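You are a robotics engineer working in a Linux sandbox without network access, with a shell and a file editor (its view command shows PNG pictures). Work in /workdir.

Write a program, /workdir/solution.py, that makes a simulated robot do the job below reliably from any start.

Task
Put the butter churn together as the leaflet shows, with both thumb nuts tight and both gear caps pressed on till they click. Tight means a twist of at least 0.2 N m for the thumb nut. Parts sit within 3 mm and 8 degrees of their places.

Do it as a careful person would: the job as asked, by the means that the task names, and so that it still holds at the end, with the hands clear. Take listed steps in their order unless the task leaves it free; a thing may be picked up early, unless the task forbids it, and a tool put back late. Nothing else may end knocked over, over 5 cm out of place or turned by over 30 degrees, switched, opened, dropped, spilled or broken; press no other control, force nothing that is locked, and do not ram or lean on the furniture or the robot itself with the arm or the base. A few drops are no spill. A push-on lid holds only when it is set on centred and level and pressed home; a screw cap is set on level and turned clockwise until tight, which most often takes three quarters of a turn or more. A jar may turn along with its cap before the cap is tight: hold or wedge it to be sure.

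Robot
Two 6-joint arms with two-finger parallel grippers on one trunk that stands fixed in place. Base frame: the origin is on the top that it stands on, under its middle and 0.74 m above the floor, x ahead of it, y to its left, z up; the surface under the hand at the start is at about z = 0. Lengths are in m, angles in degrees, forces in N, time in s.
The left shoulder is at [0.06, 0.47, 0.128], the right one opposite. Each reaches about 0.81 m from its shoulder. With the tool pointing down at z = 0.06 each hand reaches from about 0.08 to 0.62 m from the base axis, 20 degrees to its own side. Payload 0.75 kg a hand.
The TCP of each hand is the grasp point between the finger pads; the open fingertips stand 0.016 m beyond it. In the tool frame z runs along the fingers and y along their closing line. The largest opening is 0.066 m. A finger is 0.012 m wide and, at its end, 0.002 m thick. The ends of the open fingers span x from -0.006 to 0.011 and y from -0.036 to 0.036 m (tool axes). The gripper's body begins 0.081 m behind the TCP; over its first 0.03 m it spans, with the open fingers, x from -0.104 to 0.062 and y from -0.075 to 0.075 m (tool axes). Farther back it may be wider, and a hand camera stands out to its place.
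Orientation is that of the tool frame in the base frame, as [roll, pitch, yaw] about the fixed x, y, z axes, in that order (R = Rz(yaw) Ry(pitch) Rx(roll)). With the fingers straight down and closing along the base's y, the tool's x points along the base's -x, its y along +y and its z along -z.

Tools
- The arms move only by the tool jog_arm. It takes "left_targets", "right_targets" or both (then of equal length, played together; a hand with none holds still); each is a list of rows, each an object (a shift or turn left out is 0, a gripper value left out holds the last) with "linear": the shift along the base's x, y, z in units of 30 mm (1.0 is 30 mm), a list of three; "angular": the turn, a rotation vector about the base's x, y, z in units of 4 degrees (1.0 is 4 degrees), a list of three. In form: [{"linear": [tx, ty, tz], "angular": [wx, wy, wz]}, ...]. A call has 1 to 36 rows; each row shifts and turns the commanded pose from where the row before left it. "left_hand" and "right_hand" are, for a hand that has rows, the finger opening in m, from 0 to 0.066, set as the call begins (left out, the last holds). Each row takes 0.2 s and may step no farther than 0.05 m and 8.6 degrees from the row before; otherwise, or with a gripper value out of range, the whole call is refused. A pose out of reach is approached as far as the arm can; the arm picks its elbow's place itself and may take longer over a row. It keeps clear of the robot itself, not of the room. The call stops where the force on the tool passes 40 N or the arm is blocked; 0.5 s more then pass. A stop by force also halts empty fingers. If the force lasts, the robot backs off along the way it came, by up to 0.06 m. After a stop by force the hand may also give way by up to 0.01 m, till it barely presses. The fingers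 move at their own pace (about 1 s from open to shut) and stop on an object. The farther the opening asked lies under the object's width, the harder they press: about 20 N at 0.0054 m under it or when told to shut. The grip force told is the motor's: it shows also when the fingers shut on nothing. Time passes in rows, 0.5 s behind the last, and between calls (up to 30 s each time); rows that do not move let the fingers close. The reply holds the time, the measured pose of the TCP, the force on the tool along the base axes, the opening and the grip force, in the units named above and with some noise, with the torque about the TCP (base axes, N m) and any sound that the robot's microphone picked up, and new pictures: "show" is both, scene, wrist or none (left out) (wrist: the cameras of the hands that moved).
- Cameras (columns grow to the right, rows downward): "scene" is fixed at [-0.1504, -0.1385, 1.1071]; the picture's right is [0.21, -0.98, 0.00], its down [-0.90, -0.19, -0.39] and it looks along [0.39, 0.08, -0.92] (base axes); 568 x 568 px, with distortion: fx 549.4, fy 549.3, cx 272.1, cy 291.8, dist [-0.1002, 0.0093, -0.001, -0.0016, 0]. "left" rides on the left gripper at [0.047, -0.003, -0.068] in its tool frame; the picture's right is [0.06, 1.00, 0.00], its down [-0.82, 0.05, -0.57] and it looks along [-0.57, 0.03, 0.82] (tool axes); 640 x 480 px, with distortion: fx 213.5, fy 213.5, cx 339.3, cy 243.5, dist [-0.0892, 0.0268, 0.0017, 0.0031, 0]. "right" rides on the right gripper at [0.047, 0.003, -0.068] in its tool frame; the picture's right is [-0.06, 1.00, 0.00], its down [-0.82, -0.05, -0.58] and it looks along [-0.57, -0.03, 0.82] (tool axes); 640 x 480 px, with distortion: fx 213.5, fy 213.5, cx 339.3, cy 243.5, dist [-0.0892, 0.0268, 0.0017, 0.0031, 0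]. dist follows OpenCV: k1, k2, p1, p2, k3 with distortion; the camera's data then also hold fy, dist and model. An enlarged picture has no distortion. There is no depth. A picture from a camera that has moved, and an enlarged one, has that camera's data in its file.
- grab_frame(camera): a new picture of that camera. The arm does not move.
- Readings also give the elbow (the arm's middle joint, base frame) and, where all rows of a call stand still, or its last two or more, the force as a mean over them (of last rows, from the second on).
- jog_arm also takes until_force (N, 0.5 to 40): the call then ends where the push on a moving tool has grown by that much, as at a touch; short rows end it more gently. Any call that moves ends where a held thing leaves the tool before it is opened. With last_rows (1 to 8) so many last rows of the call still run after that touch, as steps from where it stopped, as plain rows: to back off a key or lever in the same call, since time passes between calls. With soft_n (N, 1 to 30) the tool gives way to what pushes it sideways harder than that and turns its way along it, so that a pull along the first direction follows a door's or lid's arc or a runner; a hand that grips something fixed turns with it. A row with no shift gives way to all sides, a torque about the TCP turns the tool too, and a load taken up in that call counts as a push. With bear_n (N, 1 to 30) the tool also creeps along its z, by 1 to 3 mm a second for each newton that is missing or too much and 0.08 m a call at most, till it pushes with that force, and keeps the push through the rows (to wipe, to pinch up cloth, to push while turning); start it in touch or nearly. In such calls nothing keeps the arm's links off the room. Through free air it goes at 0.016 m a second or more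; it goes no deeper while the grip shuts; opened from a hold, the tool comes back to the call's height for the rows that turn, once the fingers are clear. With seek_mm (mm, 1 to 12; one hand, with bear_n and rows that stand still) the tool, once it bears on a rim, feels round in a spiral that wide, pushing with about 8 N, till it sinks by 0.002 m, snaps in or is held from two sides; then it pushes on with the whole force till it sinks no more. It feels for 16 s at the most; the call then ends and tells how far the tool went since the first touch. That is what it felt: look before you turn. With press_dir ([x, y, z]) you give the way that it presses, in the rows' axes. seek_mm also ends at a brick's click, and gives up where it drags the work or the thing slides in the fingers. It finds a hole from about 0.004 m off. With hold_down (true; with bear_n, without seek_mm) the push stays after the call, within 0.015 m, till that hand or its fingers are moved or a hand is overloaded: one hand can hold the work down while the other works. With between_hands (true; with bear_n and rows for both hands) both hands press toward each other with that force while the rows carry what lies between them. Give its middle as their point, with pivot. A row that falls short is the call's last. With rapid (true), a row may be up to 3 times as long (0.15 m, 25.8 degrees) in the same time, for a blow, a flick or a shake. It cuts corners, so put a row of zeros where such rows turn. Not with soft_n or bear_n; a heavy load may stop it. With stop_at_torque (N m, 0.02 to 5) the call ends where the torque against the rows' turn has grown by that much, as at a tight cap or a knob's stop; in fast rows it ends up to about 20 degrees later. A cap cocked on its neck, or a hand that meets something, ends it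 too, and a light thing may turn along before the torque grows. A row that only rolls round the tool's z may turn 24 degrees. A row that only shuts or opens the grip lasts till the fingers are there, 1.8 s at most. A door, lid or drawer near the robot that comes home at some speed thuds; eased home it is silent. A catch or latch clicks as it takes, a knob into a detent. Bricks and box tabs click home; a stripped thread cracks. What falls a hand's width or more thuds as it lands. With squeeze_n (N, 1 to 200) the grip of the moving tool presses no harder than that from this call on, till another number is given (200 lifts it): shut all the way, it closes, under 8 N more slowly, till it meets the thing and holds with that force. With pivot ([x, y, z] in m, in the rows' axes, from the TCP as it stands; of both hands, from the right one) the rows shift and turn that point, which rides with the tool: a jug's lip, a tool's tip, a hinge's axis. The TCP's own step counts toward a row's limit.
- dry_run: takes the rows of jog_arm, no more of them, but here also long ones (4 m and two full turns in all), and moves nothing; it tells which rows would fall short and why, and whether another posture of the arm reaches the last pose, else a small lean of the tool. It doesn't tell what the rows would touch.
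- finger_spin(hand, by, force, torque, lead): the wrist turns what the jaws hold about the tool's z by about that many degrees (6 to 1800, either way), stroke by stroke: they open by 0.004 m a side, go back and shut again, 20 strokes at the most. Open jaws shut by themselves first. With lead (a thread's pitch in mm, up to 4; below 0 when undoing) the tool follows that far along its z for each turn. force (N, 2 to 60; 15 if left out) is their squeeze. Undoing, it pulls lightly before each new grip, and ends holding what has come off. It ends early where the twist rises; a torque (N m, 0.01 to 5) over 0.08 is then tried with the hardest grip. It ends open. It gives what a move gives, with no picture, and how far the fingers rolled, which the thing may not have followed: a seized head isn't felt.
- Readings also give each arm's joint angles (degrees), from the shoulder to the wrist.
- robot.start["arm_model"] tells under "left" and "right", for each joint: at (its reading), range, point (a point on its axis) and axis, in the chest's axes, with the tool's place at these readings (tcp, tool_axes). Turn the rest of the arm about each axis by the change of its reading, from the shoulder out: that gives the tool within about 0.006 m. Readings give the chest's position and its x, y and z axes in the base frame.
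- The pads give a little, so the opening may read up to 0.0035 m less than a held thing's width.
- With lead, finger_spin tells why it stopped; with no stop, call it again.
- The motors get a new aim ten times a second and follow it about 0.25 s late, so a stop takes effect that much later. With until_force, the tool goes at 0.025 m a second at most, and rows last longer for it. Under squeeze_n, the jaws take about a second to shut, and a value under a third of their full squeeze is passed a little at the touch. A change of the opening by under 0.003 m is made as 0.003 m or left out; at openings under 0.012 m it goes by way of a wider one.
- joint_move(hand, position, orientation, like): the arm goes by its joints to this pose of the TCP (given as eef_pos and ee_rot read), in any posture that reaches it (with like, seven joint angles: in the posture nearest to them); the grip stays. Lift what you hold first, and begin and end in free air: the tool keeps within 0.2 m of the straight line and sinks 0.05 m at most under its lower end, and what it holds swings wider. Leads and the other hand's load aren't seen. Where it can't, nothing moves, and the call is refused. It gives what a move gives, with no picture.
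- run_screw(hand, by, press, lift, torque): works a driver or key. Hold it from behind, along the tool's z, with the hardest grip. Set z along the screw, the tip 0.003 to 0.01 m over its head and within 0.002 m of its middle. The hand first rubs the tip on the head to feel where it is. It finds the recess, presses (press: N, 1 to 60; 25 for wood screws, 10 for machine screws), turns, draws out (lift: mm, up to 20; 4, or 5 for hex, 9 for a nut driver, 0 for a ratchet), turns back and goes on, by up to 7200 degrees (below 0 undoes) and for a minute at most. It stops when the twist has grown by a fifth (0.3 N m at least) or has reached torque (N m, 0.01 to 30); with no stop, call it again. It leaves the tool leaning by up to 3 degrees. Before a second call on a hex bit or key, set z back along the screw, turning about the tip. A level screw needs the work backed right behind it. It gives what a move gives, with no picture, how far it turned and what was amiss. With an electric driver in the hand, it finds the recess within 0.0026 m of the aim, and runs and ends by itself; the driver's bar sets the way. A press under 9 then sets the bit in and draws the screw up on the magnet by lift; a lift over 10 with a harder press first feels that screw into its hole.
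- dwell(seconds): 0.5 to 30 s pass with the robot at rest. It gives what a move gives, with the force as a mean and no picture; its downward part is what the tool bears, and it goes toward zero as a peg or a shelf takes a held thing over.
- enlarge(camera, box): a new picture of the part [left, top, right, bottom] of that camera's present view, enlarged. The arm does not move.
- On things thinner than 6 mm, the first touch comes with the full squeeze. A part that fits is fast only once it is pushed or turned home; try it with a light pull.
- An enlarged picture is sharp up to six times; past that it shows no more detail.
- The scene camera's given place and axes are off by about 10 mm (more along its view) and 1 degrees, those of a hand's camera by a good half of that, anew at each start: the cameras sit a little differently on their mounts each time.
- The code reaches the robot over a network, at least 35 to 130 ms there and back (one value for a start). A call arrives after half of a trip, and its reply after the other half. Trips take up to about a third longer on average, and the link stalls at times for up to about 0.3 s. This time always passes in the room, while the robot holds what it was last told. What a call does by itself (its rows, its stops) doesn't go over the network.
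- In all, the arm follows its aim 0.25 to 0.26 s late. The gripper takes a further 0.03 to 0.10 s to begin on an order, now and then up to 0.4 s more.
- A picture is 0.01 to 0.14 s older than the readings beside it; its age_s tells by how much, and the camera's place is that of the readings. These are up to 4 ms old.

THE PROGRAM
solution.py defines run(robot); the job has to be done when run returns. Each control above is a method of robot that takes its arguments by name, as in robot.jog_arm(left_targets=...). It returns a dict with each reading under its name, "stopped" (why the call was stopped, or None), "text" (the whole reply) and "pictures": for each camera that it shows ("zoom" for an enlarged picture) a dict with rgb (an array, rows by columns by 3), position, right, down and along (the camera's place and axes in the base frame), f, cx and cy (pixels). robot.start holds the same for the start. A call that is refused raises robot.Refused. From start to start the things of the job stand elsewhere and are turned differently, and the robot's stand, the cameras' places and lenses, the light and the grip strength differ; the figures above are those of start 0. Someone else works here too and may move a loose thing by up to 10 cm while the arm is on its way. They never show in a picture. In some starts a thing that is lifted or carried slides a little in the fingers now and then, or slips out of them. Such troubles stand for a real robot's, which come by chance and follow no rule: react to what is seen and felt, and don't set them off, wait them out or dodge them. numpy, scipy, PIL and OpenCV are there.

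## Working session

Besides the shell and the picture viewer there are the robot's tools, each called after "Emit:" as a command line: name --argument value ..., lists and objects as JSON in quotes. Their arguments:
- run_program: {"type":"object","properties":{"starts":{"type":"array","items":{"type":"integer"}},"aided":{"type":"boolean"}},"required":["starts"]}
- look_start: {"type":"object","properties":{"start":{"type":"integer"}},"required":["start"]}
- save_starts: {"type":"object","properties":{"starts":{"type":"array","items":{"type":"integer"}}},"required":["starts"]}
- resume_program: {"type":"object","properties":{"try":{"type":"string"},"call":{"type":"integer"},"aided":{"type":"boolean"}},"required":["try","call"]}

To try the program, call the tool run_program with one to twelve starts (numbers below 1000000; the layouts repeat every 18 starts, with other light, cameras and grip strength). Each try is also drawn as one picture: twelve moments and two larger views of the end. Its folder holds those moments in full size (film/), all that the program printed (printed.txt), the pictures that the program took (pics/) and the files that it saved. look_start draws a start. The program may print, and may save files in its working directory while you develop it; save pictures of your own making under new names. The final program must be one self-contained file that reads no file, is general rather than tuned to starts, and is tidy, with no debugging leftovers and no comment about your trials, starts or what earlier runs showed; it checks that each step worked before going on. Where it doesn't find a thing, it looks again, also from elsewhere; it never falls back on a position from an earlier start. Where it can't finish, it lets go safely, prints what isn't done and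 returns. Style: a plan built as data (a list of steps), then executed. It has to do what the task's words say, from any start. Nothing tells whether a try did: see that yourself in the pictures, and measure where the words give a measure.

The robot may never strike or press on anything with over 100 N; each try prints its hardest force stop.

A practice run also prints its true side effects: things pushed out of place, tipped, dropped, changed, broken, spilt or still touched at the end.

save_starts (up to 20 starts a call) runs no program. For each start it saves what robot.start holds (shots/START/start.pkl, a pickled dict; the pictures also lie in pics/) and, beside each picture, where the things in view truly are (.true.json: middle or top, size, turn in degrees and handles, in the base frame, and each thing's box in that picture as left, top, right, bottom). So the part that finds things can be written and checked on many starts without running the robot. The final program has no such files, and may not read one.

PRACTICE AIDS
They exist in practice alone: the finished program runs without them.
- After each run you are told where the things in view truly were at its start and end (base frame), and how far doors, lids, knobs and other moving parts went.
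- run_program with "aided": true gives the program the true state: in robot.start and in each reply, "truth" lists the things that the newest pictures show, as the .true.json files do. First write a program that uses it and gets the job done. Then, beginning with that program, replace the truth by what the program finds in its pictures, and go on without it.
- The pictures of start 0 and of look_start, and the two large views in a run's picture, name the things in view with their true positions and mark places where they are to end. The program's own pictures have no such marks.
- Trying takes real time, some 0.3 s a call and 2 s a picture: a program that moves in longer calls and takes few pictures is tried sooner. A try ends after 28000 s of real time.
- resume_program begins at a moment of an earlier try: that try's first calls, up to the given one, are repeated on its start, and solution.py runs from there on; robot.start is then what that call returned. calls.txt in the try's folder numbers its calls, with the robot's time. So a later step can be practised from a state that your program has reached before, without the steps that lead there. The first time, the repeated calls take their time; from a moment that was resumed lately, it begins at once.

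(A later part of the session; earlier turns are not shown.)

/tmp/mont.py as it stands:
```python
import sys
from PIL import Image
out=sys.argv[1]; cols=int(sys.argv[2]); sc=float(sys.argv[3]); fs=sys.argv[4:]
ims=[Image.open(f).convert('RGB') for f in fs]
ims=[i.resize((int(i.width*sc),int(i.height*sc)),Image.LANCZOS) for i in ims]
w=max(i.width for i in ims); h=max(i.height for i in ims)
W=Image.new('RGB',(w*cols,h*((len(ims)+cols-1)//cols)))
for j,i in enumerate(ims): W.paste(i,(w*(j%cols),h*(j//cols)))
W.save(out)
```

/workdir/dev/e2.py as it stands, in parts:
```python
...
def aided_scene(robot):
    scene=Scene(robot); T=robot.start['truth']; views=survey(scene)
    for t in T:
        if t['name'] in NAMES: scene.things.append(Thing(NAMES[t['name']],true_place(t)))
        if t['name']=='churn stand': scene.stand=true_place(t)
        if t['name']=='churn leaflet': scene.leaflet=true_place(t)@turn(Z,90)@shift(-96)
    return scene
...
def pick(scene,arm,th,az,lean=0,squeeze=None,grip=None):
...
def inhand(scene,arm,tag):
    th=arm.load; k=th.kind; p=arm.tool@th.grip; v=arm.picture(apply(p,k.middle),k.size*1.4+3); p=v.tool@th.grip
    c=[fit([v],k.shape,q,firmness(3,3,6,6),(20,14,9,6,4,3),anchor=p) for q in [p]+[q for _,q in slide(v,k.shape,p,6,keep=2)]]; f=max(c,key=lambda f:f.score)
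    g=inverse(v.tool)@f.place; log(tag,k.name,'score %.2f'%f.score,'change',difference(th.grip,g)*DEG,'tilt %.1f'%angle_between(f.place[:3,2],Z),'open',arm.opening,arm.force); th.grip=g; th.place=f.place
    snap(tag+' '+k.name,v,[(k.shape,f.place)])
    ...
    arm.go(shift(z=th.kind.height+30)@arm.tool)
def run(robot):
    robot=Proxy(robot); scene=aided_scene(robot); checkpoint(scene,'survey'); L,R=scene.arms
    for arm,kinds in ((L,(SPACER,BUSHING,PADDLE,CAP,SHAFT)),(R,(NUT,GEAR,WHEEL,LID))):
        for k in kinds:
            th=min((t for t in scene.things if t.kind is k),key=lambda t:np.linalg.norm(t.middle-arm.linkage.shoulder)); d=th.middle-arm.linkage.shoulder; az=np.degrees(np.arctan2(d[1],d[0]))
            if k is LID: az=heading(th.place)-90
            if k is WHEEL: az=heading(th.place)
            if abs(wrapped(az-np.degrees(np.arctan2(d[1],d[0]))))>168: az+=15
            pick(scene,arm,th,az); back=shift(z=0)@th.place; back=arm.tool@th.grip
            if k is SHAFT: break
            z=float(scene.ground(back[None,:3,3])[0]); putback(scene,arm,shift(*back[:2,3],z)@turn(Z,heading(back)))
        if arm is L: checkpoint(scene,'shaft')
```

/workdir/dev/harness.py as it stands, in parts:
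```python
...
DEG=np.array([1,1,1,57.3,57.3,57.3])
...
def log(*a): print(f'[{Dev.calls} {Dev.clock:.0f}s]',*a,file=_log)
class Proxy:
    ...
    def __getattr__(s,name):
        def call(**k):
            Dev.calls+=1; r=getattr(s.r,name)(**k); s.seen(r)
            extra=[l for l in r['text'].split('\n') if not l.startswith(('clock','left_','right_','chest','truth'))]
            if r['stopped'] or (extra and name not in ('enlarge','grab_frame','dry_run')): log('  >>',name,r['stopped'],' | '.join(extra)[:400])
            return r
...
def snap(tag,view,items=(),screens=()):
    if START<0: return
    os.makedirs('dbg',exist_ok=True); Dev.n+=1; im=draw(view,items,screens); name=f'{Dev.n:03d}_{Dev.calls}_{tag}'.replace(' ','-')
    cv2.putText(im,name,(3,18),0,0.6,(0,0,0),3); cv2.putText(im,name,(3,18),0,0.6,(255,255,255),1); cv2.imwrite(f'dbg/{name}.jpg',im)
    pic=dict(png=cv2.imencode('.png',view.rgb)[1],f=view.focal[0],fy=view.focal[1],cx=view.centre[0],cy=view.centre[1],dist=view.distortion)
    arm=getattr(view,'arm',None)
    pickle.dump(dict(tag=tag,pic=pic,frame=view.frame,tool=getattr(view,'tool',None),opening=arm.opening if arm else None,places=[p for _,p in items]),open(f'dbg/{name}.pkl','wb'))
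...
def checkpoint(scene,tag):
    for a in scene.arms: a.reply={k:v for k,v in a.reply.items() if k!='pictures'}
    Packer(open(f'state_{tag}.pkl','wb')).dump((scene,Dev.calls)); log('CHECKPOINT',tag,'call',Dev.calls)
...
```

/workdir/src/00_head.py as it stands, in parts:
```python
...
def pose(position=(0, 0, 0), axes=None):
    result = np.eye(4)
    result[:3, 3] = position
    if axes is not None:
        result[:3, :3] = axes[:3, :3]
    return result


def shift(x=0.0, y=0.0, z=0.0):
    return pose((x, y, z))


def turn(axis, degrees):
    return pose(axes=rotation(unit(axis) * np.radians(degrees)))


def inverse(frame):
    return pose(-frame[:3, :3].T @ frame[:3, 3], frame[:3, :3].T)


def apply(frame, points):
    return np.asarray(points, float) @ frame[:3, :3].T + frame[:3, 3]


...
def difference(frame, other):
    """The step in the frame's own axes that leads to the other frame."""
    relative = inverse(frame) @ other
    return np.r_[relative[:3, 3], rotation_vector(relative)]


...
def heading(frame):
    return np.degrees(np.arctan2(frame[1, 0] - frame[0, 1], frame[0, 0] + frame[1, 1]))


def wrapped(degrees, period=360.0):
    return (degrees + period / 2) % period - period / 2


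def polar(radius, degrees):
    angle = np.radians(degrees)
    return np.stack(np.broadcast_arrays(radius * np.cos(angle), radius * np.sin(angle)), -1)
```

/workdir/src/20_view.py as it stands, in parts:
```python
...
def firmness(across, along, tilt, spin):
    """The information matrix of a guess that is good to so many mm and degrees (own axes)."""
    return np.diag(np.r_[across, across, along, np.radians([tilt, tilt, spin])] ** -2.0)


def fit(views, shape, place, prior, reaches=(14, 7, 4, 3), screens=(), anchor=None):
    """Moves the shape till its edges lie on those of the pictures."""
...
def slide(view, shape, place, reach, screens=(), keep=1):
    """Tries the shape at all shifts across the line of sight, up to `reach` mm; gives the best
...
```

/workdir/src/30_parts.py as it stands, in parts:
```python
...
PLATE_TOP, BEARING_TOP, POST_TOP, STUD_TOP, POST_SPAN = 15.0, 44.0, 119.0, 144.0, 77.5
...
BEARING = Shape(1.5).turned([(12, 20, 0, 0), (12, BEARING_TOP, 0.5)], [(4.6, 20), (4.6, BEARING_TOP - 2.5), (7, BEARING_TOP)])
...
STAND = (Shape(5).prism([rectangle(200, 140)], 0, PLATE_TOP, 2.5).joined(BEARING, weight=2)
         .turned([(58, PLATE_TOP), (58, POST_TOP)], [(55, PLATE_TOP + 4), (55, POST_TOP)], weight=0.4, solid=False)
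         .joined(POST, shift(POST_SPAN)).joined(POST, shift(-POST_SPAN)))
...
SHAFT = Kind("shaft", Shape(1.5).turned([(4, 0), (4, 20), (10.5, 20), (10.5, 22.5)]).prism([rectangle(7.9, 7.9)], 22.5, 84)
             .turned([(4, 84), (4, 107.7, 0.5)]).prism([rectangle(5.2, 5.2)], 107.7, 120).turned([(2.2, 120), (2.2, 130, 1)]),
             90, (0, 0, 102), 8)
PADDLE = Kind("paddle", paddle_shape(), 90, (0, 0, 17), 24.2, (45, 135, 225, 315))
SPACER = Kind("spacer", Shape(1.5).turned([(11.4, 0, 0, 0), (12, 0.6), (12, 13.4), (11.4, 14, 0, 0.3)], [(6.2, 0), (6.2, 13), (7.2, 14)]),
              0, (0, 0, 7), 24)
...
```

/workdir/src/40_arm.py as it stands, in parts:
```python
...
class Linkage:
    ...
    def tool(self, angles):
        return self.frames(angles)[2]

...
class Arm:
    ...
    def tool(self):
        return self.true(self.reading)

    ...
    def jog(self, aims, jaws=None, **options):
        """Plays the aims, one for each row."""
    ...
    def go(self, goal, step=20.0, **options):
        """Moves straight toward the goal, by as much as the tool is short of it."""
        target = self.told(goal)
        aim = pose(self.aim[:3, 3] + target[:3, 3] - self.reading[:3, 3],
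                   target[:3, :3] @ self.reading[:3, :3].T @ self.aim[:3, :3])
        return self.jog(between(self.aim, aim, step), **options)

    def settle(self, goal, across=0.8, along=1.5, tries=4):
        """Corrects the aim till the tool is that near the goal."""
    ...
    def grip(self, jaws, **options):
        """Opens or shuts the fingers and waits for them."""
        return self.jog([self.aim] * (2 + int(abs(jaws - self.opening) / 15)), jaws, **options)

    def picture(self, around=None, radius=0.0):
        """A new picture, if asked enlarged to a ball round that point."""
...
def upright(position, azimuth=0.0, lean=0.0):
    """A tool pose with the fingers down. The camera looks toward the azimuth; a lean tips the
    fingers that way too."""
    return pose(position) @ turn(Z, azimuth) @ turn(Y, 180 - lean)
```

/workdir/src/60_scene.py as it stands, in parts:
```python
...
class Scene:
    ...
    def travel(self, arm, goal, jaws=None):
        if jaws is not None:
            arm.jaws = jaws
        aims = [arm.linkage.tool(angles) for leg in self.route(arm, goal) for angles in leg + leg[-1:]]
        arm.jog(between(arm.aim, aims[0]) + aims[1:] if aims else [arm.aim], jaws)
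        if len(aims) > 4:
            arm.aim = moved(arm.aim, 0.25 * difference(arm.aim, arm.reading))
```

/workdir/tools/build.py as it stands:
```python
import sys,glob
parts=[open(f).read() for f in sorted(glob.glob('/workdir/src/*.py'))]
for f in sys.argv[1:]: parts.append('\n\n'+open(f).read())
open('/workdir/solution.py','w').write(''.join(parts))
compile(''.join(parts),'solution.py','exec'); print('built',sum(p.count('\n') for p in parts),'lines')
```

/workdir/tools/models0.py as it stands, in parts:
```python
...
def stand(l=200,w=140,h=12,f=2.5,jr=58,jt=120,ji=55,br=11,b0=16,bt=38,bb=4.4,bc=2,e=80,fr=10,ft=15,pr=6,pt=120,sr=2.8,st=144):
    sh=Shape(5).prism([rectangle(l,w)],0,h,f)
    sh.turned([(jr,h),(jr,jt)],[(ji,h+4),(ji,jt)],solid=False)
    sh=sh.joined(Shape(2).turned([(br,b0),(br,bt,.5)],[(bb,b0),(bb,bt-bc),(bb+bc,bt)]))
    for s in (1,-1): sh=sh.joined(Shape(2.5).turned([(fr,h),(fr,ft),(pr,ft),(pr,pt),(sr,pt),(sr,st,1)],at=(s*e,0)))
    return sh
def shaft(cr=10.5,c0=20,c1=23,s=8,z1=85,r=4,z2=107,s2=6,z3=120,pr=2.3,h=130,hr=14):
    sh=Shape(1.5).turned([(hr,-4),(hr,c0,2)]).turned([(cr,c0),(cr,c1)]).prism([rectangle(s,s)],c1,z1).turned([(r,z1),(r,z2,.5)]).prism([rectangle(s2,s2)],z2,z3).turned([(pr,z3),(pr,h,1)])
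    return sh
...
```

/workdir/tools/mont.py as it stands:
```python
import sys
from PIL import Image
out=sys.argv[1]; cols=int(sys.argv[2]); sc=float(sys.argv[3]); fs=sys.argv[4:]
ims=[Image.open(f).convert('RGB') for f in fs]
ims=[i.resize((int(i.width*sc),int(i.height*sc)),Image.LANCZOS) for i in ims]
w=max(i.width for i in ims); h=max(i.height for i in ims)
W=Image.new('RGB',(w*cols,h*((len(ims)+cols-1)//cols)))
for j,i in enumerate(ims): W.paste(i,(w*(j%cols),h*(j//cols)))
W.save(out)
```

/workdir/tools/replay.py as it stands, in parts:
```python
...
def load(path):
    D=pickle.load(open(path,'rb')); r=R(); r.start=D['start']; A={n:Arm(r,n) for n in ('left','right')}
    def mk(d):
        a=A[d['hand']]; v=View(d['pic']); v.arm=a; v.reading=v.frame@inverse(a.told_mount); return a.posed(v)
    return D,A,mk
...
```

Emit:
run_program --starts '[12,5]' --aided true

```text
start 12: the program ran to its end; ended at 192 s after 168 calls; force stops 0; side effects: churn shaft is still touched; picture: runs/010_start12/film.png
truly, at the start (base frame, m): churn stand middle [0.268, 0.01, 0.072], turned -90.0 degrees; dasher shaft middle [0.347, 0.372, 0.081], turned -84.0 degrees; churn paddle middle [0.215, 0.338, 0.023], turned -84.0 degrees; churn paddle middle [0.308, 0.204, 0.023], turned -148.0 degrees; paddle spacer middle [0.113, 0.211, 0.007], turned -170.0 degrees; churn lid middle [0.354, -0.211, 0.031], turned 92.0 degrees; shaft bushing middle [0.16, 0.095, 0.008], turned -112.0 degrees; small gear middle [0.327, -0.472, 0.006], turned 38.0 degrees; crank wheel middle [0.11, -0.162, 0.023], turned 125.0 degrees; gear cap middle [0.378, 0.303, 0.019], turned 143.0 degrees; thumb nut middle [0.228, -0.384, 0.019], turned 91.0 degrees; gear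 cap middle [0.376, 0.055, 0.007], turned -112.0 degrees; thumb nut middle [0.255, -0.315, 0.019], turned 108.0 degrees; dasher board middle [0.281, 0.281, 0.018], turned -84.0 degrees; lid board middle [0.298, -0.256, 0.006], turned -87.0 degrees; churn leaflet middle [0.568, 0.002, 0.133], turned -91.0 degrees
truly, at the end (base frame, m): churn stand middle [0.268, 0.01, 0.072], turned -90.0 degrees; dasher shaft middle [0.346, 0.372, 0.117], turned -90.0 degrees; churn paddle middle [0.212, 0.341, 0.023], turned -84.0 degrees; churn paddle middle [0.308, 0.204, 0.023], turned -148.0 degrees; paddle spacer middle [0.113, 0.215, 0.007], turned -170.0 degrees; churn lid middle [0.352, -0.215, 0.031], turned 91.0 degrees; shaft bushing middle [0.158, 0.099, 0.008], turned -112.0 degrees; small gear middle [0.323, -0.472, 0.006], turned 37.0 degrees; crank wheel middle [0.112, -0.173, 0.029], turned 119.0 degrees; gear cap middle [0.376, 0.304, 0.019], turned 143.0 degrees; thumb nut middle [0.227, -0.384, 0.019], turned 92.0 degrees; gear cap middle [0.376, 0.055, 0.007], turned -112.0 degrees; thumb nut middle [0.257, -0.315, 0.019], turned 108.0 degrees; lid board middle [0.301, -0.257, 0.006], turned -87.0 degrees; dasher board middle [0.281, 0.281, 0.018], turned -84.0 degrees; churn leaflet middle [0.568, 0.002, 0.133], turned -91.0 degrees

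start 5: the program ran to its end; ended at 201 s after 177 calls; force stops 0; side effects: churn shaft is still touched; picture: runs/010_start5/film.png
truly, at the start (base frame, m): churn stand middle [0.295, 0.0, 0.072], turned -90.0 degrees; dasher shaft middle [0.354, 0.361, 0.081], turned -84.0 degrees; churn paddle middle [0.222, 0.325, 0.023], turned -84.0 degrees; churn paddle middle [0.212, 0.164, 0.023], turned 0.0 degrees; paddle spacer middle [0.117, 0.277, 0.007], turned 102.0 degrees; churn lid middle [0.355, -0.331, 0.031], turned -88.0 degrees; shaft bushing middle [0.309, 0.224, 0.02], turned -160.0 degrees; small gear middle [0.25, -0.439, 0.006], turned -168.0 degrees; crank wheel middle [0.198, -0.168, 0.035], turned -15.0 degrees; gear cap middle [0.369, 0.28, 0.019], turned 20.0 degrees; thumb nut middle [0.127, -0.348, 0.007], turned 164.0 degrees; gear cap middle [0.399, 0.057, 0.007], turned -44.0 degrees; thumb nut middle [0.21, -0.273, 0.019], turned -103.0 degrees; dasher board middle [0.288, 0.269, 0.018], turned -84.0 degrees; churn leaflet middle [0.572, 0.016, 0.133], turned -88.0 degrees; lid board middle [0.308, -0.265, 0.006], turned -90.0 degrees
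truly, at the end (base frame, m): churn stand middle [0.295, 0.0, 0.072], turned -90.0 degrees; dasher shaft middle [0.356, 0.36, 0.123], turned -85.0 degrees; churn paddle middle [0.219, 0.327, 0.023], turned -85.0 degrees; churn paddle middle [0.212, 0.164, 0.023], turned 0.0 degrees; paddle spacer middle [0.116, 0.28, 0.007], turned 102.0 degrees; churn lid middle [0.35, -0.335, 0.031], turned -88.0 degrees; shaft bushing middle [0.306, 0.229, 0.02], turned -160.0 degrees; small gear middle [0.246, -0.44, 0.006], turned -168.0 degrees; crank wheel middle [0.194, -0.174, 0.035], turned -18.0 degrees; gear cap middle [0.363, 0.283, 0.019], turned 20.0 degrees; thumb nut middle [0.124, -0.353, 0.007], turned 166.0 degrees; gear cap middle [0.399, 0.057, 0.007], turned -44.0 degrees; thumb nut middle [0.21, -0.273, 0.019], turned -103.0 degrees; lid board middle [0.308, -0.265, 0.006], turned -90.0 degrees; dasher board middle [0.288, 0.268, 0.018], turned -84.0 degrees; blue t-shirt middle [0.288, -0.616, 0.028], its own corners (two of the hem, then the upper outer ends) [[0.225, -0.598, 0.002], [0.254, -0.685, 0.002], [0.284, -0.712, 0.001], [0.244, -0.534, 0.001]], the middle of its top edge [0.388, -0.637, 0.002], 20% lying open
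```

```bash
cd /workdir; cut -c1-220 runs/010_start12/log.txt
```

```text
[1 3s]   >> jog_arm None left joints allow a turn about the tool's z of: [170.0, -170.0]
[2 6s]   >> jog_arm None right joints allow a turn about the tool's z of: [170.0, -170.0]
[3 6s] fingers 0.9785525023299017
[4 8s]   >> jog_arm None left joints allow a turn about the tool's z of: [170.0, -170.0]
[6 10s]   >> jog_arm None left joints allow a turn about the tool's z of: [220.0, -120.0]
[8 12s]   >> jog_arm None left joints allow a turn about the tool's z of: [250.0, -90.0]
[10 15s]   >> jog_arm None left joints allow a turn about the tool's z of: [210.0, -130.0]
[12 17s]   >> jog_arm None left joints allow a turn about the tool's z of: [190.0, -150.0]
[14 19s]   >> jog_arm None left joints allow a turn about the tool's z of: [140.0, -200.0]
[16 22s]   >> jog_arm None left joints allow a turn about the tool's z of: [170.0, -170.0]
[17 22s] fingers 0.9346800596529248
[18 23s]   >> jog_arm None right joints allow a turn about the tool's z of: [170.0, -170.0]
[20 25s]   >> jog_arm None right joints allow a turn about the tool's z of: [120.0, -220.0]
[22 28s]   >> jog_arm None right joints allow a turn about the tool's z of: [90.0, -250.0]
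[24 30s]   >> jog_arm None right joints allow a turn about the tool's z of: [130.0, -210.0]
[26 32s]   >> jog_arm None right joints allow a turn about the tool's z of: [150.0, -190.0]
[28 34s]   >> jog_arm None right joints allow a turn about the tool's z of: [200.0, -140.0]
[30 38s]   >> jog_arm None right joints allow a turn about the tool's z of: [170.0, -170.0]
[30 38s] calib 0.8943153101851363 [array([ 1.05, -0.14, -0.19, -2.62, -0.67,  0.04]), array([ 0.89,  0.54, -0.86, -2.27, -0.9 , -3.4 ])]
[30 38s] CHECKPOINT survey call 30
[31 43s]   >> jog_arm None left joints allow a turn about the tool's z of: [170.0, -170.0]
[32 43s] see spacer score 0.65 [-3.16  2.21  1.29  0.63  0.05 -0.95]
[33 44s]   >> jog_arm None left joints allow a turn about the tool's z of: [170.0, -170.0]
[34 45s]   >> jog_arm None left joints allow a turn about the tool's z of: [170.0, -170.0]
[35 46s]   >> jog_arm None left joints allow a turn about the tool's z of: [170.0, -170.0]
[36 47s]   >> jog_arm None left joints allow a turn about the tool's z of: [170.0, -170.0]
[36 47s] at grasp [ 0.65 -0.44  0.66  0.12  0.09  0.06] [0.  1.2 0. ]
[37 49s]   >> jog_arm None left joints allow a turn about the tool's z of: [170.0, -170.0]
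[37 49s] shut 23.0 25.3 [ 0.45 -0.46  0.96  0.12 -0.01  0.05] [ 0.1 -0.8  2.2]
[38 49s] shut spacer score 0.66 change [ 0.45 -0.25 -0.3  -0.5  -0.18 -0.  ] tilt 0.1 open 23.0 [ 0.1 -0.8  2.2]
[39 51s]   >> jog_arm None left joints allow a turn about the tool's z of: [170.0, -170.0]
[40 51s] lifted spacer score 0.67 change [-0.01  0.07 -0.03  0.2   0.01 -0.  ] tilt 1.1 open 23.0 [-0.2 -0.9 -1. ]
[41 52s]   >> jog_arm None left joints allow a turn about the tool's z of: [170.0, -170.0]
[42 53s]   >> jog_arm None left joints allow a turn about the tool's z of: [170.0, -170.0]
[43 55s]   >> jog_arm None left joints allow a turn about the tool's z of: [170.0, -170.0]
[44 56s]   >> jog_arm None left joints allow a turn about the tool's z of: [170.0, -170.0]
[45 58s]   >> jog_arm None left joints allow a turn about the tool's z of: [170.0, -170.0]
[46 58s] see bushing score 0.66 [-0.17  4.11  0.96  0.22 -0.18 -3.92]
[47 59s]   >> jog_arm None left joints allow a turn about the tool's z of: [170.0, -170.0]
[48 60s]   >> jog_arm None left joints allow a turn about the tool's z of: [170.0, -170.0]
[49 61s]   >> jog_arm None left joints allow a turn about the tool's z of: [170.0, -170.0]
[49 61s] at grasp [ 0.65  0.34 -0.02  0.01  0.1  -0.23] [-0.8 -0.5  1. ]
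[50 63s]   >> jog_arm None left joints allow a turn about the tool's z of: [170.0, -170.0]
[50 63s] shut 23.8 25.1 [ 0.63  0.03  1.19  0.    0.2  -0.24] [0.4 0.7 3.1]
[51 63s] shut bushing score 0.64 change [ 0.11  0.23 -0.38 -0.05  0.05  0.  ] tilt 0.3 open 23.8 [0.4 0.7 3.1]
[52 65s]   >> jog_arm None left joints allow a turn about the tool's z of: [170.0, -170.0]
[53 65s] lifted bushing score 0.50 change [-0.03 -0.02 -0.3  -0.33  0.45 -0.  ] tilt 2.0 open 23.8 [ 0.2 -0.6 -1.5]
[54 66s]   >> jog_arm None left joints allow a turn about the tool's z of: [170.0, -170.0]
[55 67s]   >> jog_arm None left joints allow a turn about the tool's z of: [170.0, -170.0]
[56 68s]   >> jog_arm None left joints allow a turn about the tool's z of: [170.0, -170.0]
[57 69s]   >> jog_arm None left joints allow a turn about the tool's z of: [170.0, -170.0]
[58 71s]   >> jog_arm None left joints allow a turn about the tool's z of: [170.0, -170.0]
[59 73s]   >> jog_arm None left joints allow a turn about the tool's z of: [170.0, -170.0]
[60 73s] see paddle score 0.77 [ 2.07  2.92 -0.05  0.51 -0.05 -0.15]
[61 74s]   >> jog_arm None left joints allow a turn about the tool's z of: [170.0, -170.0]
[62 75s]   >> jog_arm None left joints allow a turn about the tool's z of: [170.0, -170.0]
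[63 76s]   >> jog_arm None left joints allow a turn about the tool's z of: [170.0, -170.0]
[64 77s]   >> jog_arm None left joints allow a turn about the tool's z of: [170.0, -170.0]
[65 78s]   >> jog_arm None left joints allow a turn about the tool's z of: [170.0, -170.0]
[66 78s]   >> jog_arm None left joints allow a turn about the tool's z of: [170.0, -170.0]
[66 78s] at grasp [-0.15 -0.35  1.14  0.08  0.04  0.18] [ 0.7 -1.6 -1.4]
[67 80s]   >> jog_arm None left joints allow a turn about the tool's z of: [170.0, -170.0]
[67 80s] shut 23.0 25.2 [-0.29 -0.88  0.33  0.09 -0.05  0.18] [ 1.3 -1.5 -0.3]
[68 80s] shut paddle score 0.79 change [ 0.77 -0.42  0.76  0.17 -0.02  0.14] tilt 0.7 open 23.0 [ 1.3 -1.5 -0.3]
[69 82s]   >> jog_arm None left joints allow a turn about the tool's z of: [170.0, -170.0]
[70 82s] lifted paddle score 0.72 change [ 0.07  0.06  0.06  0.17 -0.2   0.09] tilt 0.6 open 23.0 [-0.1  0.9 -1.2]
[71 84s]   >> jog_arm None left joints allow a turn about the tool's z of: [170.0, -170.0]
[72 85s]   >> jog_arm None left joints allow a turn about the tool's z of: [170.0, -170.0]
[73 86s]   >> jog_arm None left joints allow a turn about the tool's z of: [170.0, -170.0]
[74 87s]   >> jog_arm None left joints allow a turn about the tool's z of: [170.0, -170.0]
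[75 91s]   >> jog_arm None left joints allow a turn about the tool's z of: [170.0, -170.0]
[76 91s] see gear cap score 0.69 [-2.22 -1.21  3.58 -0.21  0.47  1.3 ]
[77 93s]   >> jog_arm None left joints allow a turn about the tool's z of: [170.0, -170.0]
[78 94s]   >> jog_arm None left joints allow a turn about the tool's z of: [170.0, -170.0]
[79 94s]   >> jog_arm None left joints allow a turn about the tool's z of: [170.0, -170.0]
[79 94s] at grasp [-0.11 -0.81 -0.63  0.09  0.    0.09] [0.6 0.  0.9]
[80 96s]   >> jog_arm None left joints allow a turn about the tool's z of: [170.0, -170.0]
[80 96s] shut 16.0 25.5 [ 1.37 -0.33  1.17  0.07  0.    0.07] [ 0.2 -0.8  1.5]
[81 96s] shut gear cap score 0.80 change [-0.17  0.24 -1.06  0.11  0.12 -0.  ] tilt 0.7 open 16.0 [ 0.2 -0.8  1.5]
[82 98s]   >> jog_arm None left joints allow a turn about the tool's z of: [170.0, -170.0]
[83 98s] lifted gear cap score 0.74 change [-0.05 -0.02 -0.14 -0.04 -0.03  0.  ] tilt 1.0 open 16.0 [-0.1 -0.8 -2.6]
[84 100s]   >> jog_arm None left joints allow a turn about the tool's z of: [170.0, -170.0]
[85 100s]   >> jog_arm None left joints allow a turn about the tool's z of: [170.0, -170.0]
[86 101s]   >> jog_arm None left joints allow a turn about the tool's z of: [170.0, -170.0]
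[87 102s]   >> jog_arm None left joints allow a turn about the tool's z of: [170.0, -170.0]
[88 103s]   >> jog_arm None left joints allow a turn about the tool's z of: [170.0, -170.0]
[89 104s]   >> jog_arm None left joints allow a turn about the tool's z of: [170.0, -170.0]
[90 105s]   >> jog_arm None left joints allow a turn about the tool's z of: [170.0, -170.0]
[91 108s]   >> jog_arm None left joints allow a turn about the tool's z of: [170.0, -170.0]
[92 108s] see shaft score 0.71 [ 0.97  3.74  0.06  0.52 -0.02 -0.23]
[93 109s]   >> jog_arm None left joints allow a turn about the tool's z of: [170.0, -170.0]
[94 110s]   >> jog_arm None left joints allow a turn about the tool's z of: [170.0, -170.0]
[95 112s]   >> jog_arm None left joints allow a turn about the tool's z of: [170.0, -170.0]
[96 112s]   >> jog_arm None left joints allow a turn about the tool's z of: [170.0, -170.0]
[96 112s] at grasp [ 0.19 -0.09  0.11  0.02  0.13 -0.22] [-0.8 -1.   1.7]
[97 114s]   >> jog_arm None left joints allow a turn about the tool's z of: [170.0, -170.0]
[97 114s] shut 6.8 25.2 [-0.05  0.43  0.72 -0.08  0.12 -0.12] [-0.6 -0.5  4.5]
[98 114s] shut shaft score 0.71 change [ 0.13  0.41  0.86  0.16 -0.3  -0.38] tilt 0.8 open 6.8 [-0.6 -0.5  4.5]
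[99 116s]   >> jog_arm None left joints allow a turn about the tool's z of: [170.0, -170.0]
[100 116s] lifted shaft score 0.75 change [ 1.94  4.83  0.38  2.86 -1.05 -3.82] tilt 2.0 open 6.8 [-0.9 -0.4 -1.7]
[100 116s] CHECKPOINT shaft call 100
[101 118s]   >> jog_arm None right joints allow a turn about the tool's z of: [170.0, -170.0]
[102 118s] see thumb nut score 0.38 [-1.91 -6.48  0.02 -0.9   0.09  3.7 ]
[103 120s]   >> jog_arm None right joints allow a turn about the tool's z of: [170.0, -170.0]
[104 120s]   >> jog_arm None right joints allow a turn about the tool's z of: [170.0, -170.0]
[105 121s]   >> jog_arm None right joints allow a turn about the tool's z of: [170.0, -170.0]
[106 122s]   >> jog_arm None right joints allow a turn about the tool's z of: [170.0, -170.0]
[107 123s]   >> jog_arm None right joints allow a turn about the tool's z of: [170.0, -170.0]
[108 124s]   >> jog_arm None right joints allow a turn about the tool's z of: [170.0, -170.0]
[109 124s]   >> jog_arm None right joints allow a turn about the tool's z of: [170.0, -170.0]
[110 125s]   >> jog_arm None right joints allow a turn about the tool's z of: [170.0, -170.0]
[111 126s]   >> jog_arm None right joints allow a turn about the tool's z of: [170.0, -170.0]
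[111 126s] at grasp [ 0.21 -0.1   1.87 -0.04  0.35  0.02] [ 1.   0.5 -0.7]
[112 128s]   >> jog_arm None right joints allow a turn about the tool's z of: [170.0, -170.0]
[112 128s] shut 25.5 24.3 [0.65 0.77 1.75 0.15 0.34 0.11] [ 2.  -0.3  1.2]
[113 128s] shut thumb nut score 0.35 change [ 1.49 -0.53 -0.52 -0.78 -2.76  0.01] tilt 3.2 open 25.5 [ 2.  -0.3  1.2]
[114 130s]   >> jog_arm None right joints allow a turn about the tool's z of: [170.0, -170.0]
[115 130s] lifted thumb nut score 0.31 change [-0.04 -0.15 -0.11 -0.33  0.21  0.01] tilt 3.1 open 25.5 [ 0.4  1.3 -2.7]
[116 131s]   >> jog_arm None right joints allow a turn about the tool's z of: [170.0, -180.0]
[117 132s]   >> jog_arm None right joints allow a turn about the tool's z of: [170.0, -180.0]
[118 133s]   >> jog_arm None right joints allow a turn about the tool's z of: [170.0, -180.0]
[119 134s]   >> jog_arm None right joints allow a turn about the tool's z of: [170.0, -180.0]
[120 137s]   >> jog_arm None right joints allow a turn about the tool's z of: [160.0, -180.0]
[121 137s] see small gear score 0.67 [ 4.58 -4.56  0.37  0.3   0.22 -0.19]
[122 138s]   >> jog_arm None right joints allow a turn about the tool's z of: [160.0, -180.0]
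[123 139s]   >> jog_arm None right joints allow a turn about the tool's z of: [160.0, -180.0]
[124 140s]   >> jog_arm None right joints allow a turn about the tool's z of: [160.0, -180.0]
[125 141s]   >> jog_arm None right joints allow a turn about the tool's z of: [160.0, -180.0]
[126 141s]   >> jog_arm None right joints allow a turn about the tool's z of: [160.0, -180.0]
[126 141s] at grasp [-0.2  -0.08 -0.23 -0.02 -0.35 -0.14] [0.  0.  0.8]
[127 143s]   >> jog_arm None right joints allow a turn about the tool's z of: [160.0, -180.0]
[127 143s] shut 32.7 24.8 [ 0.91 -0.16  0.62 -0.05  0.05 -0.23] [-0.1 -1.   6.6]
[128 143s] shut small gear score 0.75 change [-0.09 -0.04 -0.19  0.06  0.17  0.06] tilt 0.4 open 32.7 [-0.1 -1.   6.6]
[129 145s]   >> jog_arm None right joints allow a turn about the tool's z of: [160.0, -180.0]
[130 145s] lifted small gear score 0.70 change [ 0.02 -0.05 -0.08 -0.09 -0.01 -0.02] tilt 1.7 open 32.7 [-1.1 -1.1 -3.2]
[131 147s]   >> jog_arm None right joints allow a turn about the tool's z of: [160.0, -180.0]
[132 148s]   >> jog_arm None right joints allow a turn about the tool's z of: [160.0, -180.0]
[133 149s]   >> jog_arm None right joints allow a turn about the tool's z of: [160.0, -180.0]
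[134 150s]   >> jog_arm None right joints allow a turn about the tool's z of: [160.0, -180.0]
[135 155s]   >> jog_arm None right joints allow a turn about the tool's z of: [210.0, -130.0]
[136 155s] see crank wheel score 0.69 [-4.1  -3.79  1.96  0.03 -0.18 -5.74]
[137 156s]   >> jog_arm None right joints allow a turn about the tool's z of: [210.0, -130.0]
[138 157s]   >> jog_arm None right joints allow a turn about the tool's z of: [210.0, -130.0]
[139 158s]   >> jog_arm None right joints allow a turn about the tool's z of: [210.0, -130.0]
[140 159s]   >> jog_arm None right joints allow a turn about the tool's z of: [210.0, -130.0]
[141 160s]   >> jog_arm None right joints allow a turn about the tool's z of: [210.0, -130.0]
[141 160s] at grasp [ 0.9  -0.03  0.9   0.09 -0.28  0.26] [-0.5  0.5  1.2]
[142 162s]   >> jog_arm None right joints allow a turn about the tool's z of: [210.0, -130.0]
[142 162s] shut 16.1 24.8 [ 0.69  0.31  1.01  0.   -0.39  0.36] [-0.3  1.6  4.3]
[143 162s] shut crank wheel score 0.71 change [ 0.94 -0.63  0.24 -0.22 -0.2  -2.75] tilt 0.4 open 16.1 [-0.3  1.6  4.3]
[144 164s]   >> jog_arm None right joints allow a turn about the tool's z of: [210.0, -130.0]
[145 164s] lifted crank wheel score 0.61 change [ 0.12 -0.06 -0.23 -0.44 -0.1   0.01] tilt 1.6 open 16.1 [ 1.1  0.  -2.9]
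[146 165s]   >> jog_arm None right joints allow a turn about the tool's z of: [210.0, -130.0]
[147 166s]   >> jog_arm None right joints allow a turn about the tool's z of: [210.0, -130.0]
[148 167s]   >> jog_arm None right joints allow a turn about the tool's z of: [210.0, -130.0]
[149 167s]   >> jog_arm None right joints allow a turn about the tool's z of: [210.0, -130.0]
[150 168s]   >> jog_arm None right joints allow a turn about the tool's z of: [210.0, -130.0]
[151 170s]   >> jog_arm None right joints allow a turn about the tool's z of: [210.0, -130.0]
[152 171s]   >> jog_arm None right joints allow a turn about the tool's z of: [210.0, -130.0]
[153 177s]   >> jog_arm None right joints allow a turn about the tool's z of: [130.0, -210.0]
[154 177s] see lid score 0.58 [-2.17 -8.45  3.33 -0.21  0.05 -0.13]
[155 178s]   >> jog_arm None right joints allow a turn about the tool's z of: [130.0, -210.0]
[156 180s]   >> jog_arm None right joints allow a turn about the tool's z of: [130.0, -210.0]
[157 180s]   >> jog_arm None right joints allow a turn about the tool's z of: [130.0, -210.0]
[157 180s] at grasp [ 0.11  0.08 -0.74 -0.11 -0.16 -0.02] [ 0.3 -1.1  0.4]
[158 182s]   >> jog_arm None right joints allow a turn about the tool's z of: [130.0, -210.0]
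[158 182s] shut 20.9 25.6 [ 0.53  0.09  0.37 -0.3  -0.17 -0.12] [0.9 0.4 4.5]
[159 182s] shut lid score 0.51 change [ 0.21 -0.11 -0.59 -0.51 -0.27 -0.25] tilt 0.8 open 20.9 [0.9 0.4 4.5]
[160 184s]   >> jog_arm None right joints allow a turn about the tool's z of: [130.0, -210.0]
[161 184s] lifted lid score 0.56 change [ 0.09 -0.2  -0.47 -1.08 -0.35 -0.1 ] tilt 1.1 open 20.9 [ 1.3 -0.2 -3.1]
[162 186s]   >> jog_arm None right joints allow a turn about the tool's z of: [130.0, -210.0]
[163 186s]   >> jog_arm None right joints allow a turn about the tool's z of: [130.0, -210.0]
[164 187s]   >> jog_arm None right joints allow a turn about the tool's z of: [130.0, -210.0]
[165 188s]   >> jog_arm None right joints allow a turn about the tool's z of: [130.0, -210.0]
[166 189s]   >> jog_arm None right joints allow a turn about the tool's z of: [130.0, -210.0]
[167 190s]   >> jog_arm None right joints allow a turn about the tool's z of: [130.0, -210.0]
[168 192s]   >> jog_arm None right joints allow a turn about the tool's z of: [130.0, -210.0]
```

```bash
cd /workdir && sed -i "s/if not l.startswith(('clock','left_','right_','chest','truth'))/if not l.startswith(('clock','left_','right_','chest','truth')) and 'allow a turn' not in l and l/" dev/harness.py && python3 tools/mont.py /tmp/m.png 4 0.75 $(ls runs/010_start12/dbg/*lifted*.jpg runs/010_start12/dbg/*see-thumb*.jpg runs/010_start12/dbg/*see-shaft*.jpg runs/010_start12/dbg/*see-lid*.jpg)
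```

```text
(no output)
```

View /tmp/m.png

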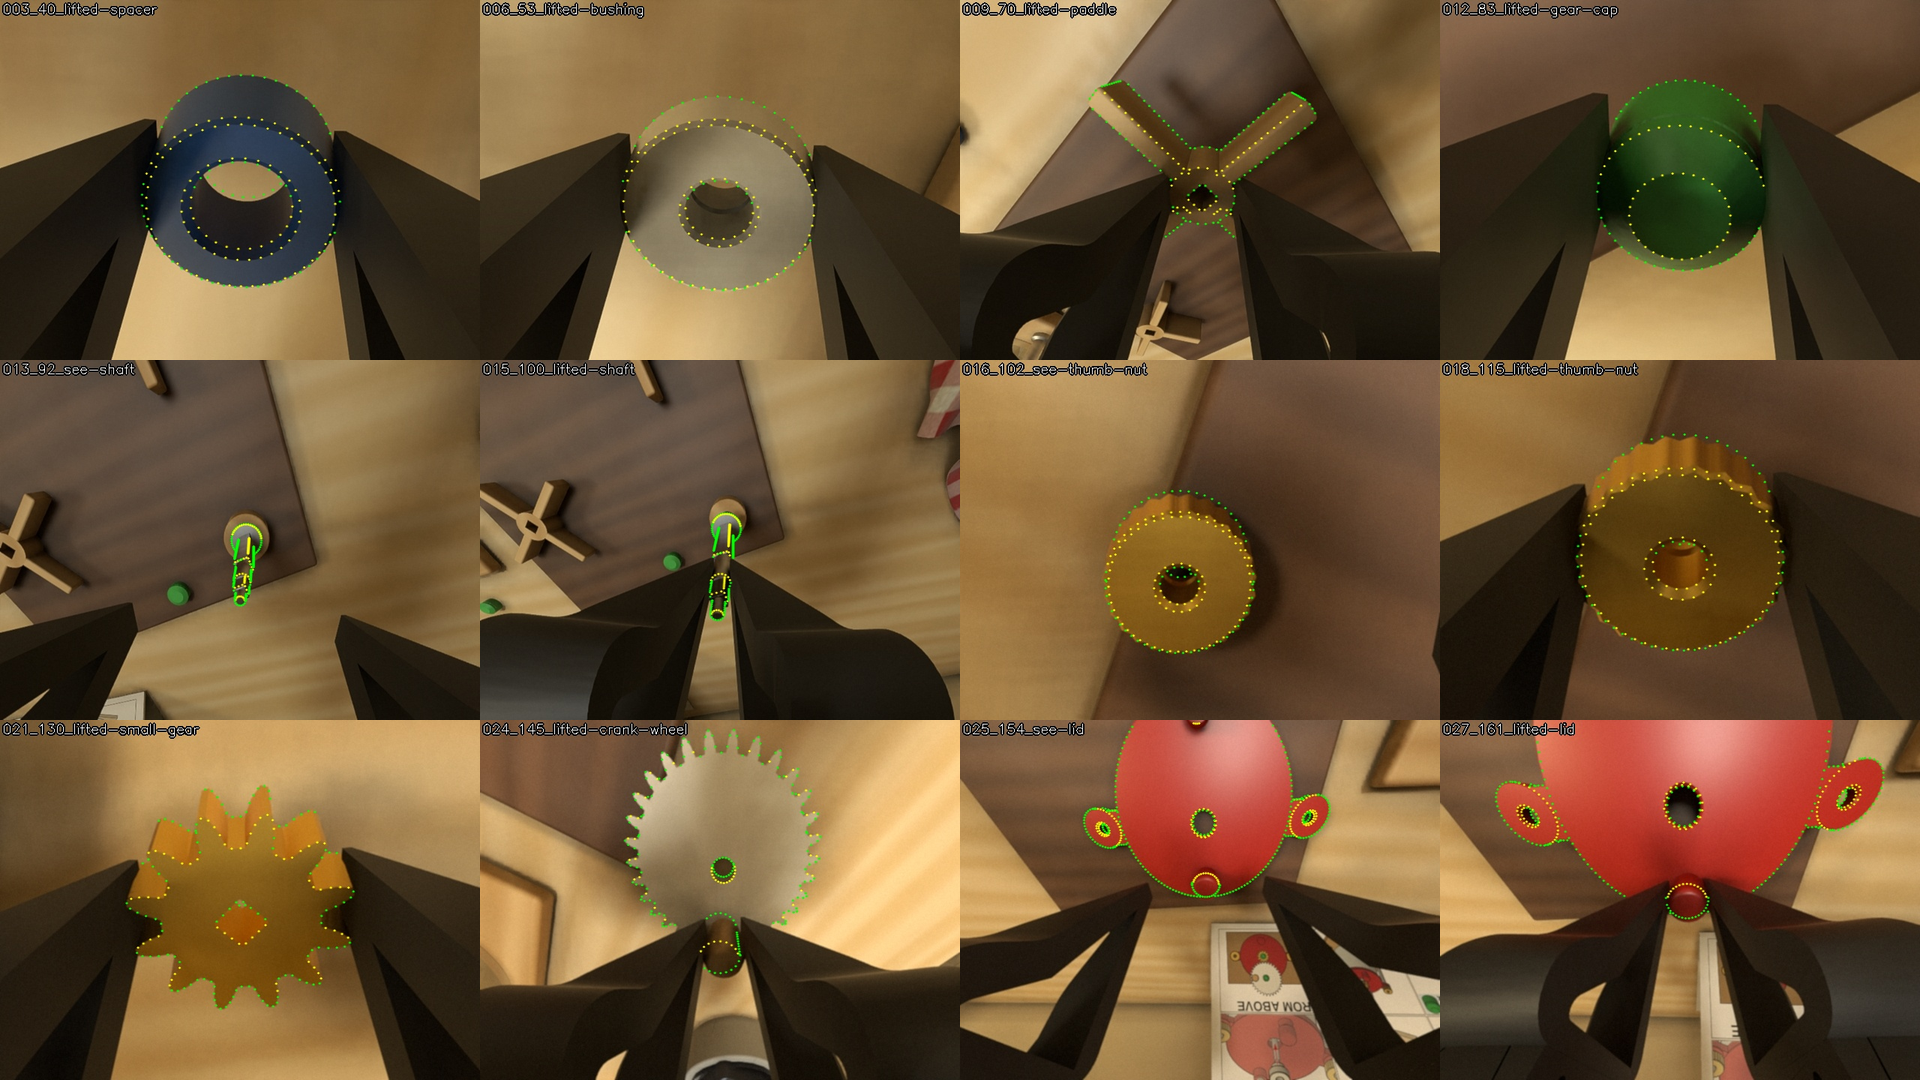

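```bash
cd /workdir
python3 - <<'E'
s=open('/workdir/dev/e2.py').read()
s=s[:s.index('def run(robot)')]
open('/workdir/dev/common.py','w').write(s)
E
cat > dev/e3.py <<'E'
def azi(arm,p): d=p-arm.linkage.shoulder; return np.degrees(np.arctan2(d[1],d[0]))
def watch(scene,obs,point,tag,r=25,items=()): v=obs.picture(np.array(point),r); snap('obs '+tag,v,items)
def target(scene,arm,shape,place,point,size,tag,offs,prior):
    base=arm.tool; views=[]; scr=[]
    for o in offs:
        arm.go(pose(base[:3,:3]@np.array(o))@base); v=arm.picture(apply(place,point),size)
        if arm.load: v.screens.append((arm.load.kind.shape,v.tool@arm.load.grip))
        views.append(v)
    c=[fit(views,shape,p,prior,(14,10,7,5,4,3),anchor=place) for p in [place]+[q for _,q in slide(views[0],shape,place,10,keep=3)]]; f=max(c,key=lambda f:f.score)
    log(tag,'score %.2f'%f.score,difference(place,f.place)*DEG,f.place[:3,3])
    for v in views: snap(tag,v,[(shape,f.place)])
    return f.place
def lower(scene,arm,obs,place,entry,until,tag,step=3):
    th=arm.load; goal=lambda h: shift(z=h)@place@inverse(th.grip)
    arm.go(goal(entry+8)); ok=arm.settle(goal(entry+5),0.5,2,5)
    def state(): return ((arm.tool@th.grip)[:3,3]-place[:3,3],arm.force,arm.aim[:3,3]-arm.reading[:3,3])
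    log(tag,'hover',ok,*state()); watch(scene,obs,place[:3,3]+entry*Z,tag+' hover')
    h=entry+5
    while h>until:
        d=step if h>entry-9 else 8; d=min(d,h-until); h-=d
        miss=goal(h)[:3,3]-arm.tool[:3,3]; arm.jog([shift(0.5*miss[0],0.5*miss[1],-d)@arm.aim]); log('   h',h,*state())
        if state()[0][2]-h>8: log('blocked'); break
    watch(scene,obs,(arm.tool@th.grip)[:3,3],tag+' down'); inhand(scene,arm,'down')
def release(scene,arm,place,up):
    th=arm.load; arm.grip(th.kind.width+10); th.place=place; th.grip=None; arm.load=None; arm.go(shift(z=up)@arm.tool)
def run(robot):
    robot=Proxy(robot); scene=aided_scene(robot); L,R=scene.arms
    get=lambda k,i=0:[t for t in scene.things if t.kind is k][i]
    for arm,s in ((R,-1),(L,1)):
        c=scene.stand[:3,3]; az=azi(arm,c)
        scene.travel(arm,upright(c+[*polar(-20,az),195],az+30*s)); views=[]
        for o,a in (((0,0,0),0),((-70,0,0),0),((-70,50,0),0),((-70,-50,0),0)):
            arm.go(pose(turn(Z,az)[:3,:3]@np.array(o))@upright(c+[*polar(-20,az),195],az)); views.append(arm.picture(c+70*Z,120))
        f=max((fit(views,STAND,p,firmness(10,2,.5,3),(14,10,7,5,4,3),anchor=scene.stand) for _,p in slide(views[0],STAND,scene.stand,20,keep=3)),key=lambda f:f.score)
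        log('stand',f.score,difference(scene.stand,f.place)*DEG)
        for v in views: snap('stand',v,[(STAND,f.place)])
        if arm is R: scene.travel(R,upright(c+[-120,-110,150],45,50))
    scene.stand=f.place
    th=get(SHAFT); pick(scene,L,th,azi(L,th.middle)); c=scene.stand[:3,3]; az=azi(L,c)
    def over(th,place,h,az=az):
        t=place@inverse(th.grip); spin=wrapped(az-(heading(t@turn(Y,180))),th.kind.period) if th.kind.period else 0
        spin=wrapped(az-heading(t@turn(Y,180)))-spin
        place=place@turn(Z,spin); return place, shift(z=h)@place@inverse(th.grip)
    seat=shift(*c[:2],BEARING_TOP-20); seat,t=over(th,seat,108); scene.travel(L,shift(*polar(-25,az))@t); inhand(scene,L,'over')
    L.go(shift(*polar(-25,az),-75)@t); inhand(scene,L,'low')
    b=target(scene,L,BEARING,shift(*c[:2]),BEARING_TOP*Z,22,'bearing',[(0,0,0),(-10,0,0)],firmness(5,1.5,.3,1))
    seat[:3,3]=apply(b,(0,0,BEARING_TOP-20)); lower(scene,L,R,seat,20,-3,'shaft'); release(scene,L,L.tool@th.grip,50); shaft=th
    watch(scene,R,c+50*Z,'shaft in',30); watch(scene,R,c+130*Z,'shaft top',30); checkpoint(scene,'shaft')
    for th,z in ((get(PADDLE),22.5),(get(SPACER),44.5),(get(PADDLE,1),58.5)):
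        pick(scene,L,th,azi(L,th.middle)); seat,t=over(th,shaft.place@shift(z=z),130-z+12); scene.travel(L,shift(*polar(-30,az))@t); inhand(scene,L,'over')
        shaft.place=target(scene,L,SHAFT.shape,shaft.place,95*Z,48,'shaft',[(0,0,0),(-25,25,0),(-25,-25,0)],firmness(3,2,2,8))
        seat,t=over(th,shaft.place@shift(z=z),130-z+12); lower(scene,L,R,seat,130-z,max(0,50-z),th.kind.name,4); release(scene,L,seat,110-z)
        watch(scene,R,c+80*Z,'in',50); checkpoint(scene,f'z{z:.0f}')
E
python3 tools/build.py dev/harness.py dev/common.py dev/e3.py; python3 tools/fake.py 12 2>&1 | tail -5
```

```text
built 1143 lines
calls 195
```

Emit:
run_program --starts '[12,5]' --aided true

```text
start 12: the program ran to its end; ended at 213 s after 225 calls; force stops 0; side effects: none; picture: runs/011_start12/film.png
truly, at the start (base frame, m): churn stand middle [0.268, 0.01, 0.072], turned -90.0 degrees; dasher shaft middle [0.347, 0.372, 0.081], turned -84.0 degrees; churn paddle middle [0.215, 0.338, 0.023], turned -84.0 degrees; churn paddle middle [0.308, 0.204, 0.023], turned -148.0 degrees; paddle spacer middle [0.113, 0.211, 0.007], turned -170.0 degrees; churn lid middle [0.354, -0.211, 0.031], turned 92.0 degrees; shaft bushing middle [0.16, 0.095, 0.008], turned -112.0 degrees; small gear middle [0.327, -0.472, 0.006], turned 38.0 degrees; crank wheel middle [0.11, -0.162, 0.023], turned 125.0 degrees; gear cap middle [0.378, 0.303, 0.019], turned 143.0 degrees; thumb nut middle [0.228, -0.384, 0.019], turned 91.0 degrees; gear cap middle [0.376, 0.055, 0.007], turned -112.0 degrees; thumb nut middle [0.255, -0.315, 0.019], turned 108.0 degrees; dasher board middle [0.281, 0.281, 0.018], turned -84.0 degrees; lid board middle [0.298, -0.256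, 0.006], turned -87.0 degrees; churn leaflet middle [0.568, 0.002, 0.133], turned -91.0 degrees
truly, at the end (base frame, m): churn stand middle [0.268, 0.01, 0.072], turned -90.0 degrees; dasher shaft middle [0.268, 0.01, 0.091], turned -90.0 degrees; churn paddle middle [0.267, 0.01, 0.061], turned -90.0 degrees; churn paddle middle [0.268, 0.01, 0.097], turned -179.0 degrees; paddle spacer middle [0.267, 0.01, 0.079], turned -153.0 degrees; churn lid middle [0.354, -0.211, 0.031], turned 92.0 degrees; shaft bushing middle [0.16, 0.095, 0.008], turned -112.0 degrees; small gear middle [0.327, -0.472, 0.006], turned 38.0 degrees; crank wheel middle [0.11, -0.162, 0.023], turned 125.0 degrees; gear cap middle [0.378, 0.303, 0.019], turned 143.0 degrees; thumb nut middle [0.228, -0.384, 0.019], turned 91.0 degrees; gear cap middle [0.376, 0.055, 0.007], turned -112.0 degrees; thumb nut middle [0.255, -0.315, 0.019], turned 108.0 degrees; lid board middle [0.298, -0.256, 0.006], turned -87.0 degrees; churn leaflet middle [0.568, 0.002, 0.133], turned -91.0 degrees; dasher board middle [0.281, 0.281, 0.018], turned -84.0 degrees

start 5: the program ran to its end; ended at 204 s after 215 calls; force stops 0; side effects: none; picture: runs/011_start5/film.png
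truly, at the start (base frame, m): churn stand middle [0.295, 0.0, 0.072], turned -90.0 degrees; dasher shaft middle [0.354, 0.361, 0.081], turned -84.0 degrees; churn paddle middle [0.222, 0.325, 0.023], turned -84.0 degrees; churn paddle middle [0.212, 0.164, 0.023], turned 0.0 degrees; paddle spacer middle [0.117, 0.277, 0.007], turned 102.0 degrees; churn lid middle [0.355, -0.331, 0.031], turned -88.0 degrees; shaft bushing middle [0.309, 0.224, 0.02], turned -160.0 degrees; small gear middle [0.25, -0.439, 0.006], turned -168.0 degrees; crank wheel middle [0.198, -0.168, 0.035], turned -15.0 degrees; gear cap middle [0.369, 0.28, 0.019], turned 20.0 degrees; thumb nut middle [0.127, -0.348, 0.007], turned 164.0 degrees; gear cap middle [0.399, 0.057, 0.007], turned -44.0 degrees; thumb nut middle [0.21, -0.273, 0.019], turned -103.0 degrees; dasher board middle [0.288, 0.269, 0.018], turned -84.0 degrees; churn leaflet middle [0.572, 0.016, 0.133], turned -88.0 degrees; lid board middle [0.308, -0.265, 0.006], turned -90.0 degrees
truly, at the end (base frame, m): churn stand middle [0.295, 0.0, 0.072], turned -90.0 degrees; dasher shaft middle [0.294, 0.0, 0.091], turned -79.0 degrees; churn paddle middle [0.294, 0.0, 0.061], turned -79.0 degrees; churn paddle middle [0.294, 0.0, 0.097], turned 9.0 degrees; paddle spacer middle [0.294, 0.001, 0.079], turned 113.0 degrees; churn lid middle [0.355, -0.331, 0.031], turned -88.0 degrees; shaft bushing middle [0.309, 0.224, 0.02], turned -160.0 degrees; small gear middle [0.25, -0.439, 0.006], turned -168.0 degrees; crank wheel middle [0.198, -0.168, 0.035], turned -15.0 degrees; gear cap middle [0.369, 0.28, 0.019], turned 20.0 degrees; thumb nut middle [0.127, -0.348, 0.007], turned 164.0 degrees; gear cap middle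 [0.399, 0.057, 0.007], turned -44.0 degrees; thumb nut middle [0.21, -0.273, 0.019], turned -103.0 degrees; lid board middle [0.308, -0.265, 0.006], turned -90.0 degrees; churn leaflet middle [0.572, 0.016, 0.133], turned -88.0 degrees; dasher board middle [0.288, 0.269, 0.018], turned -84.0 degrees
```

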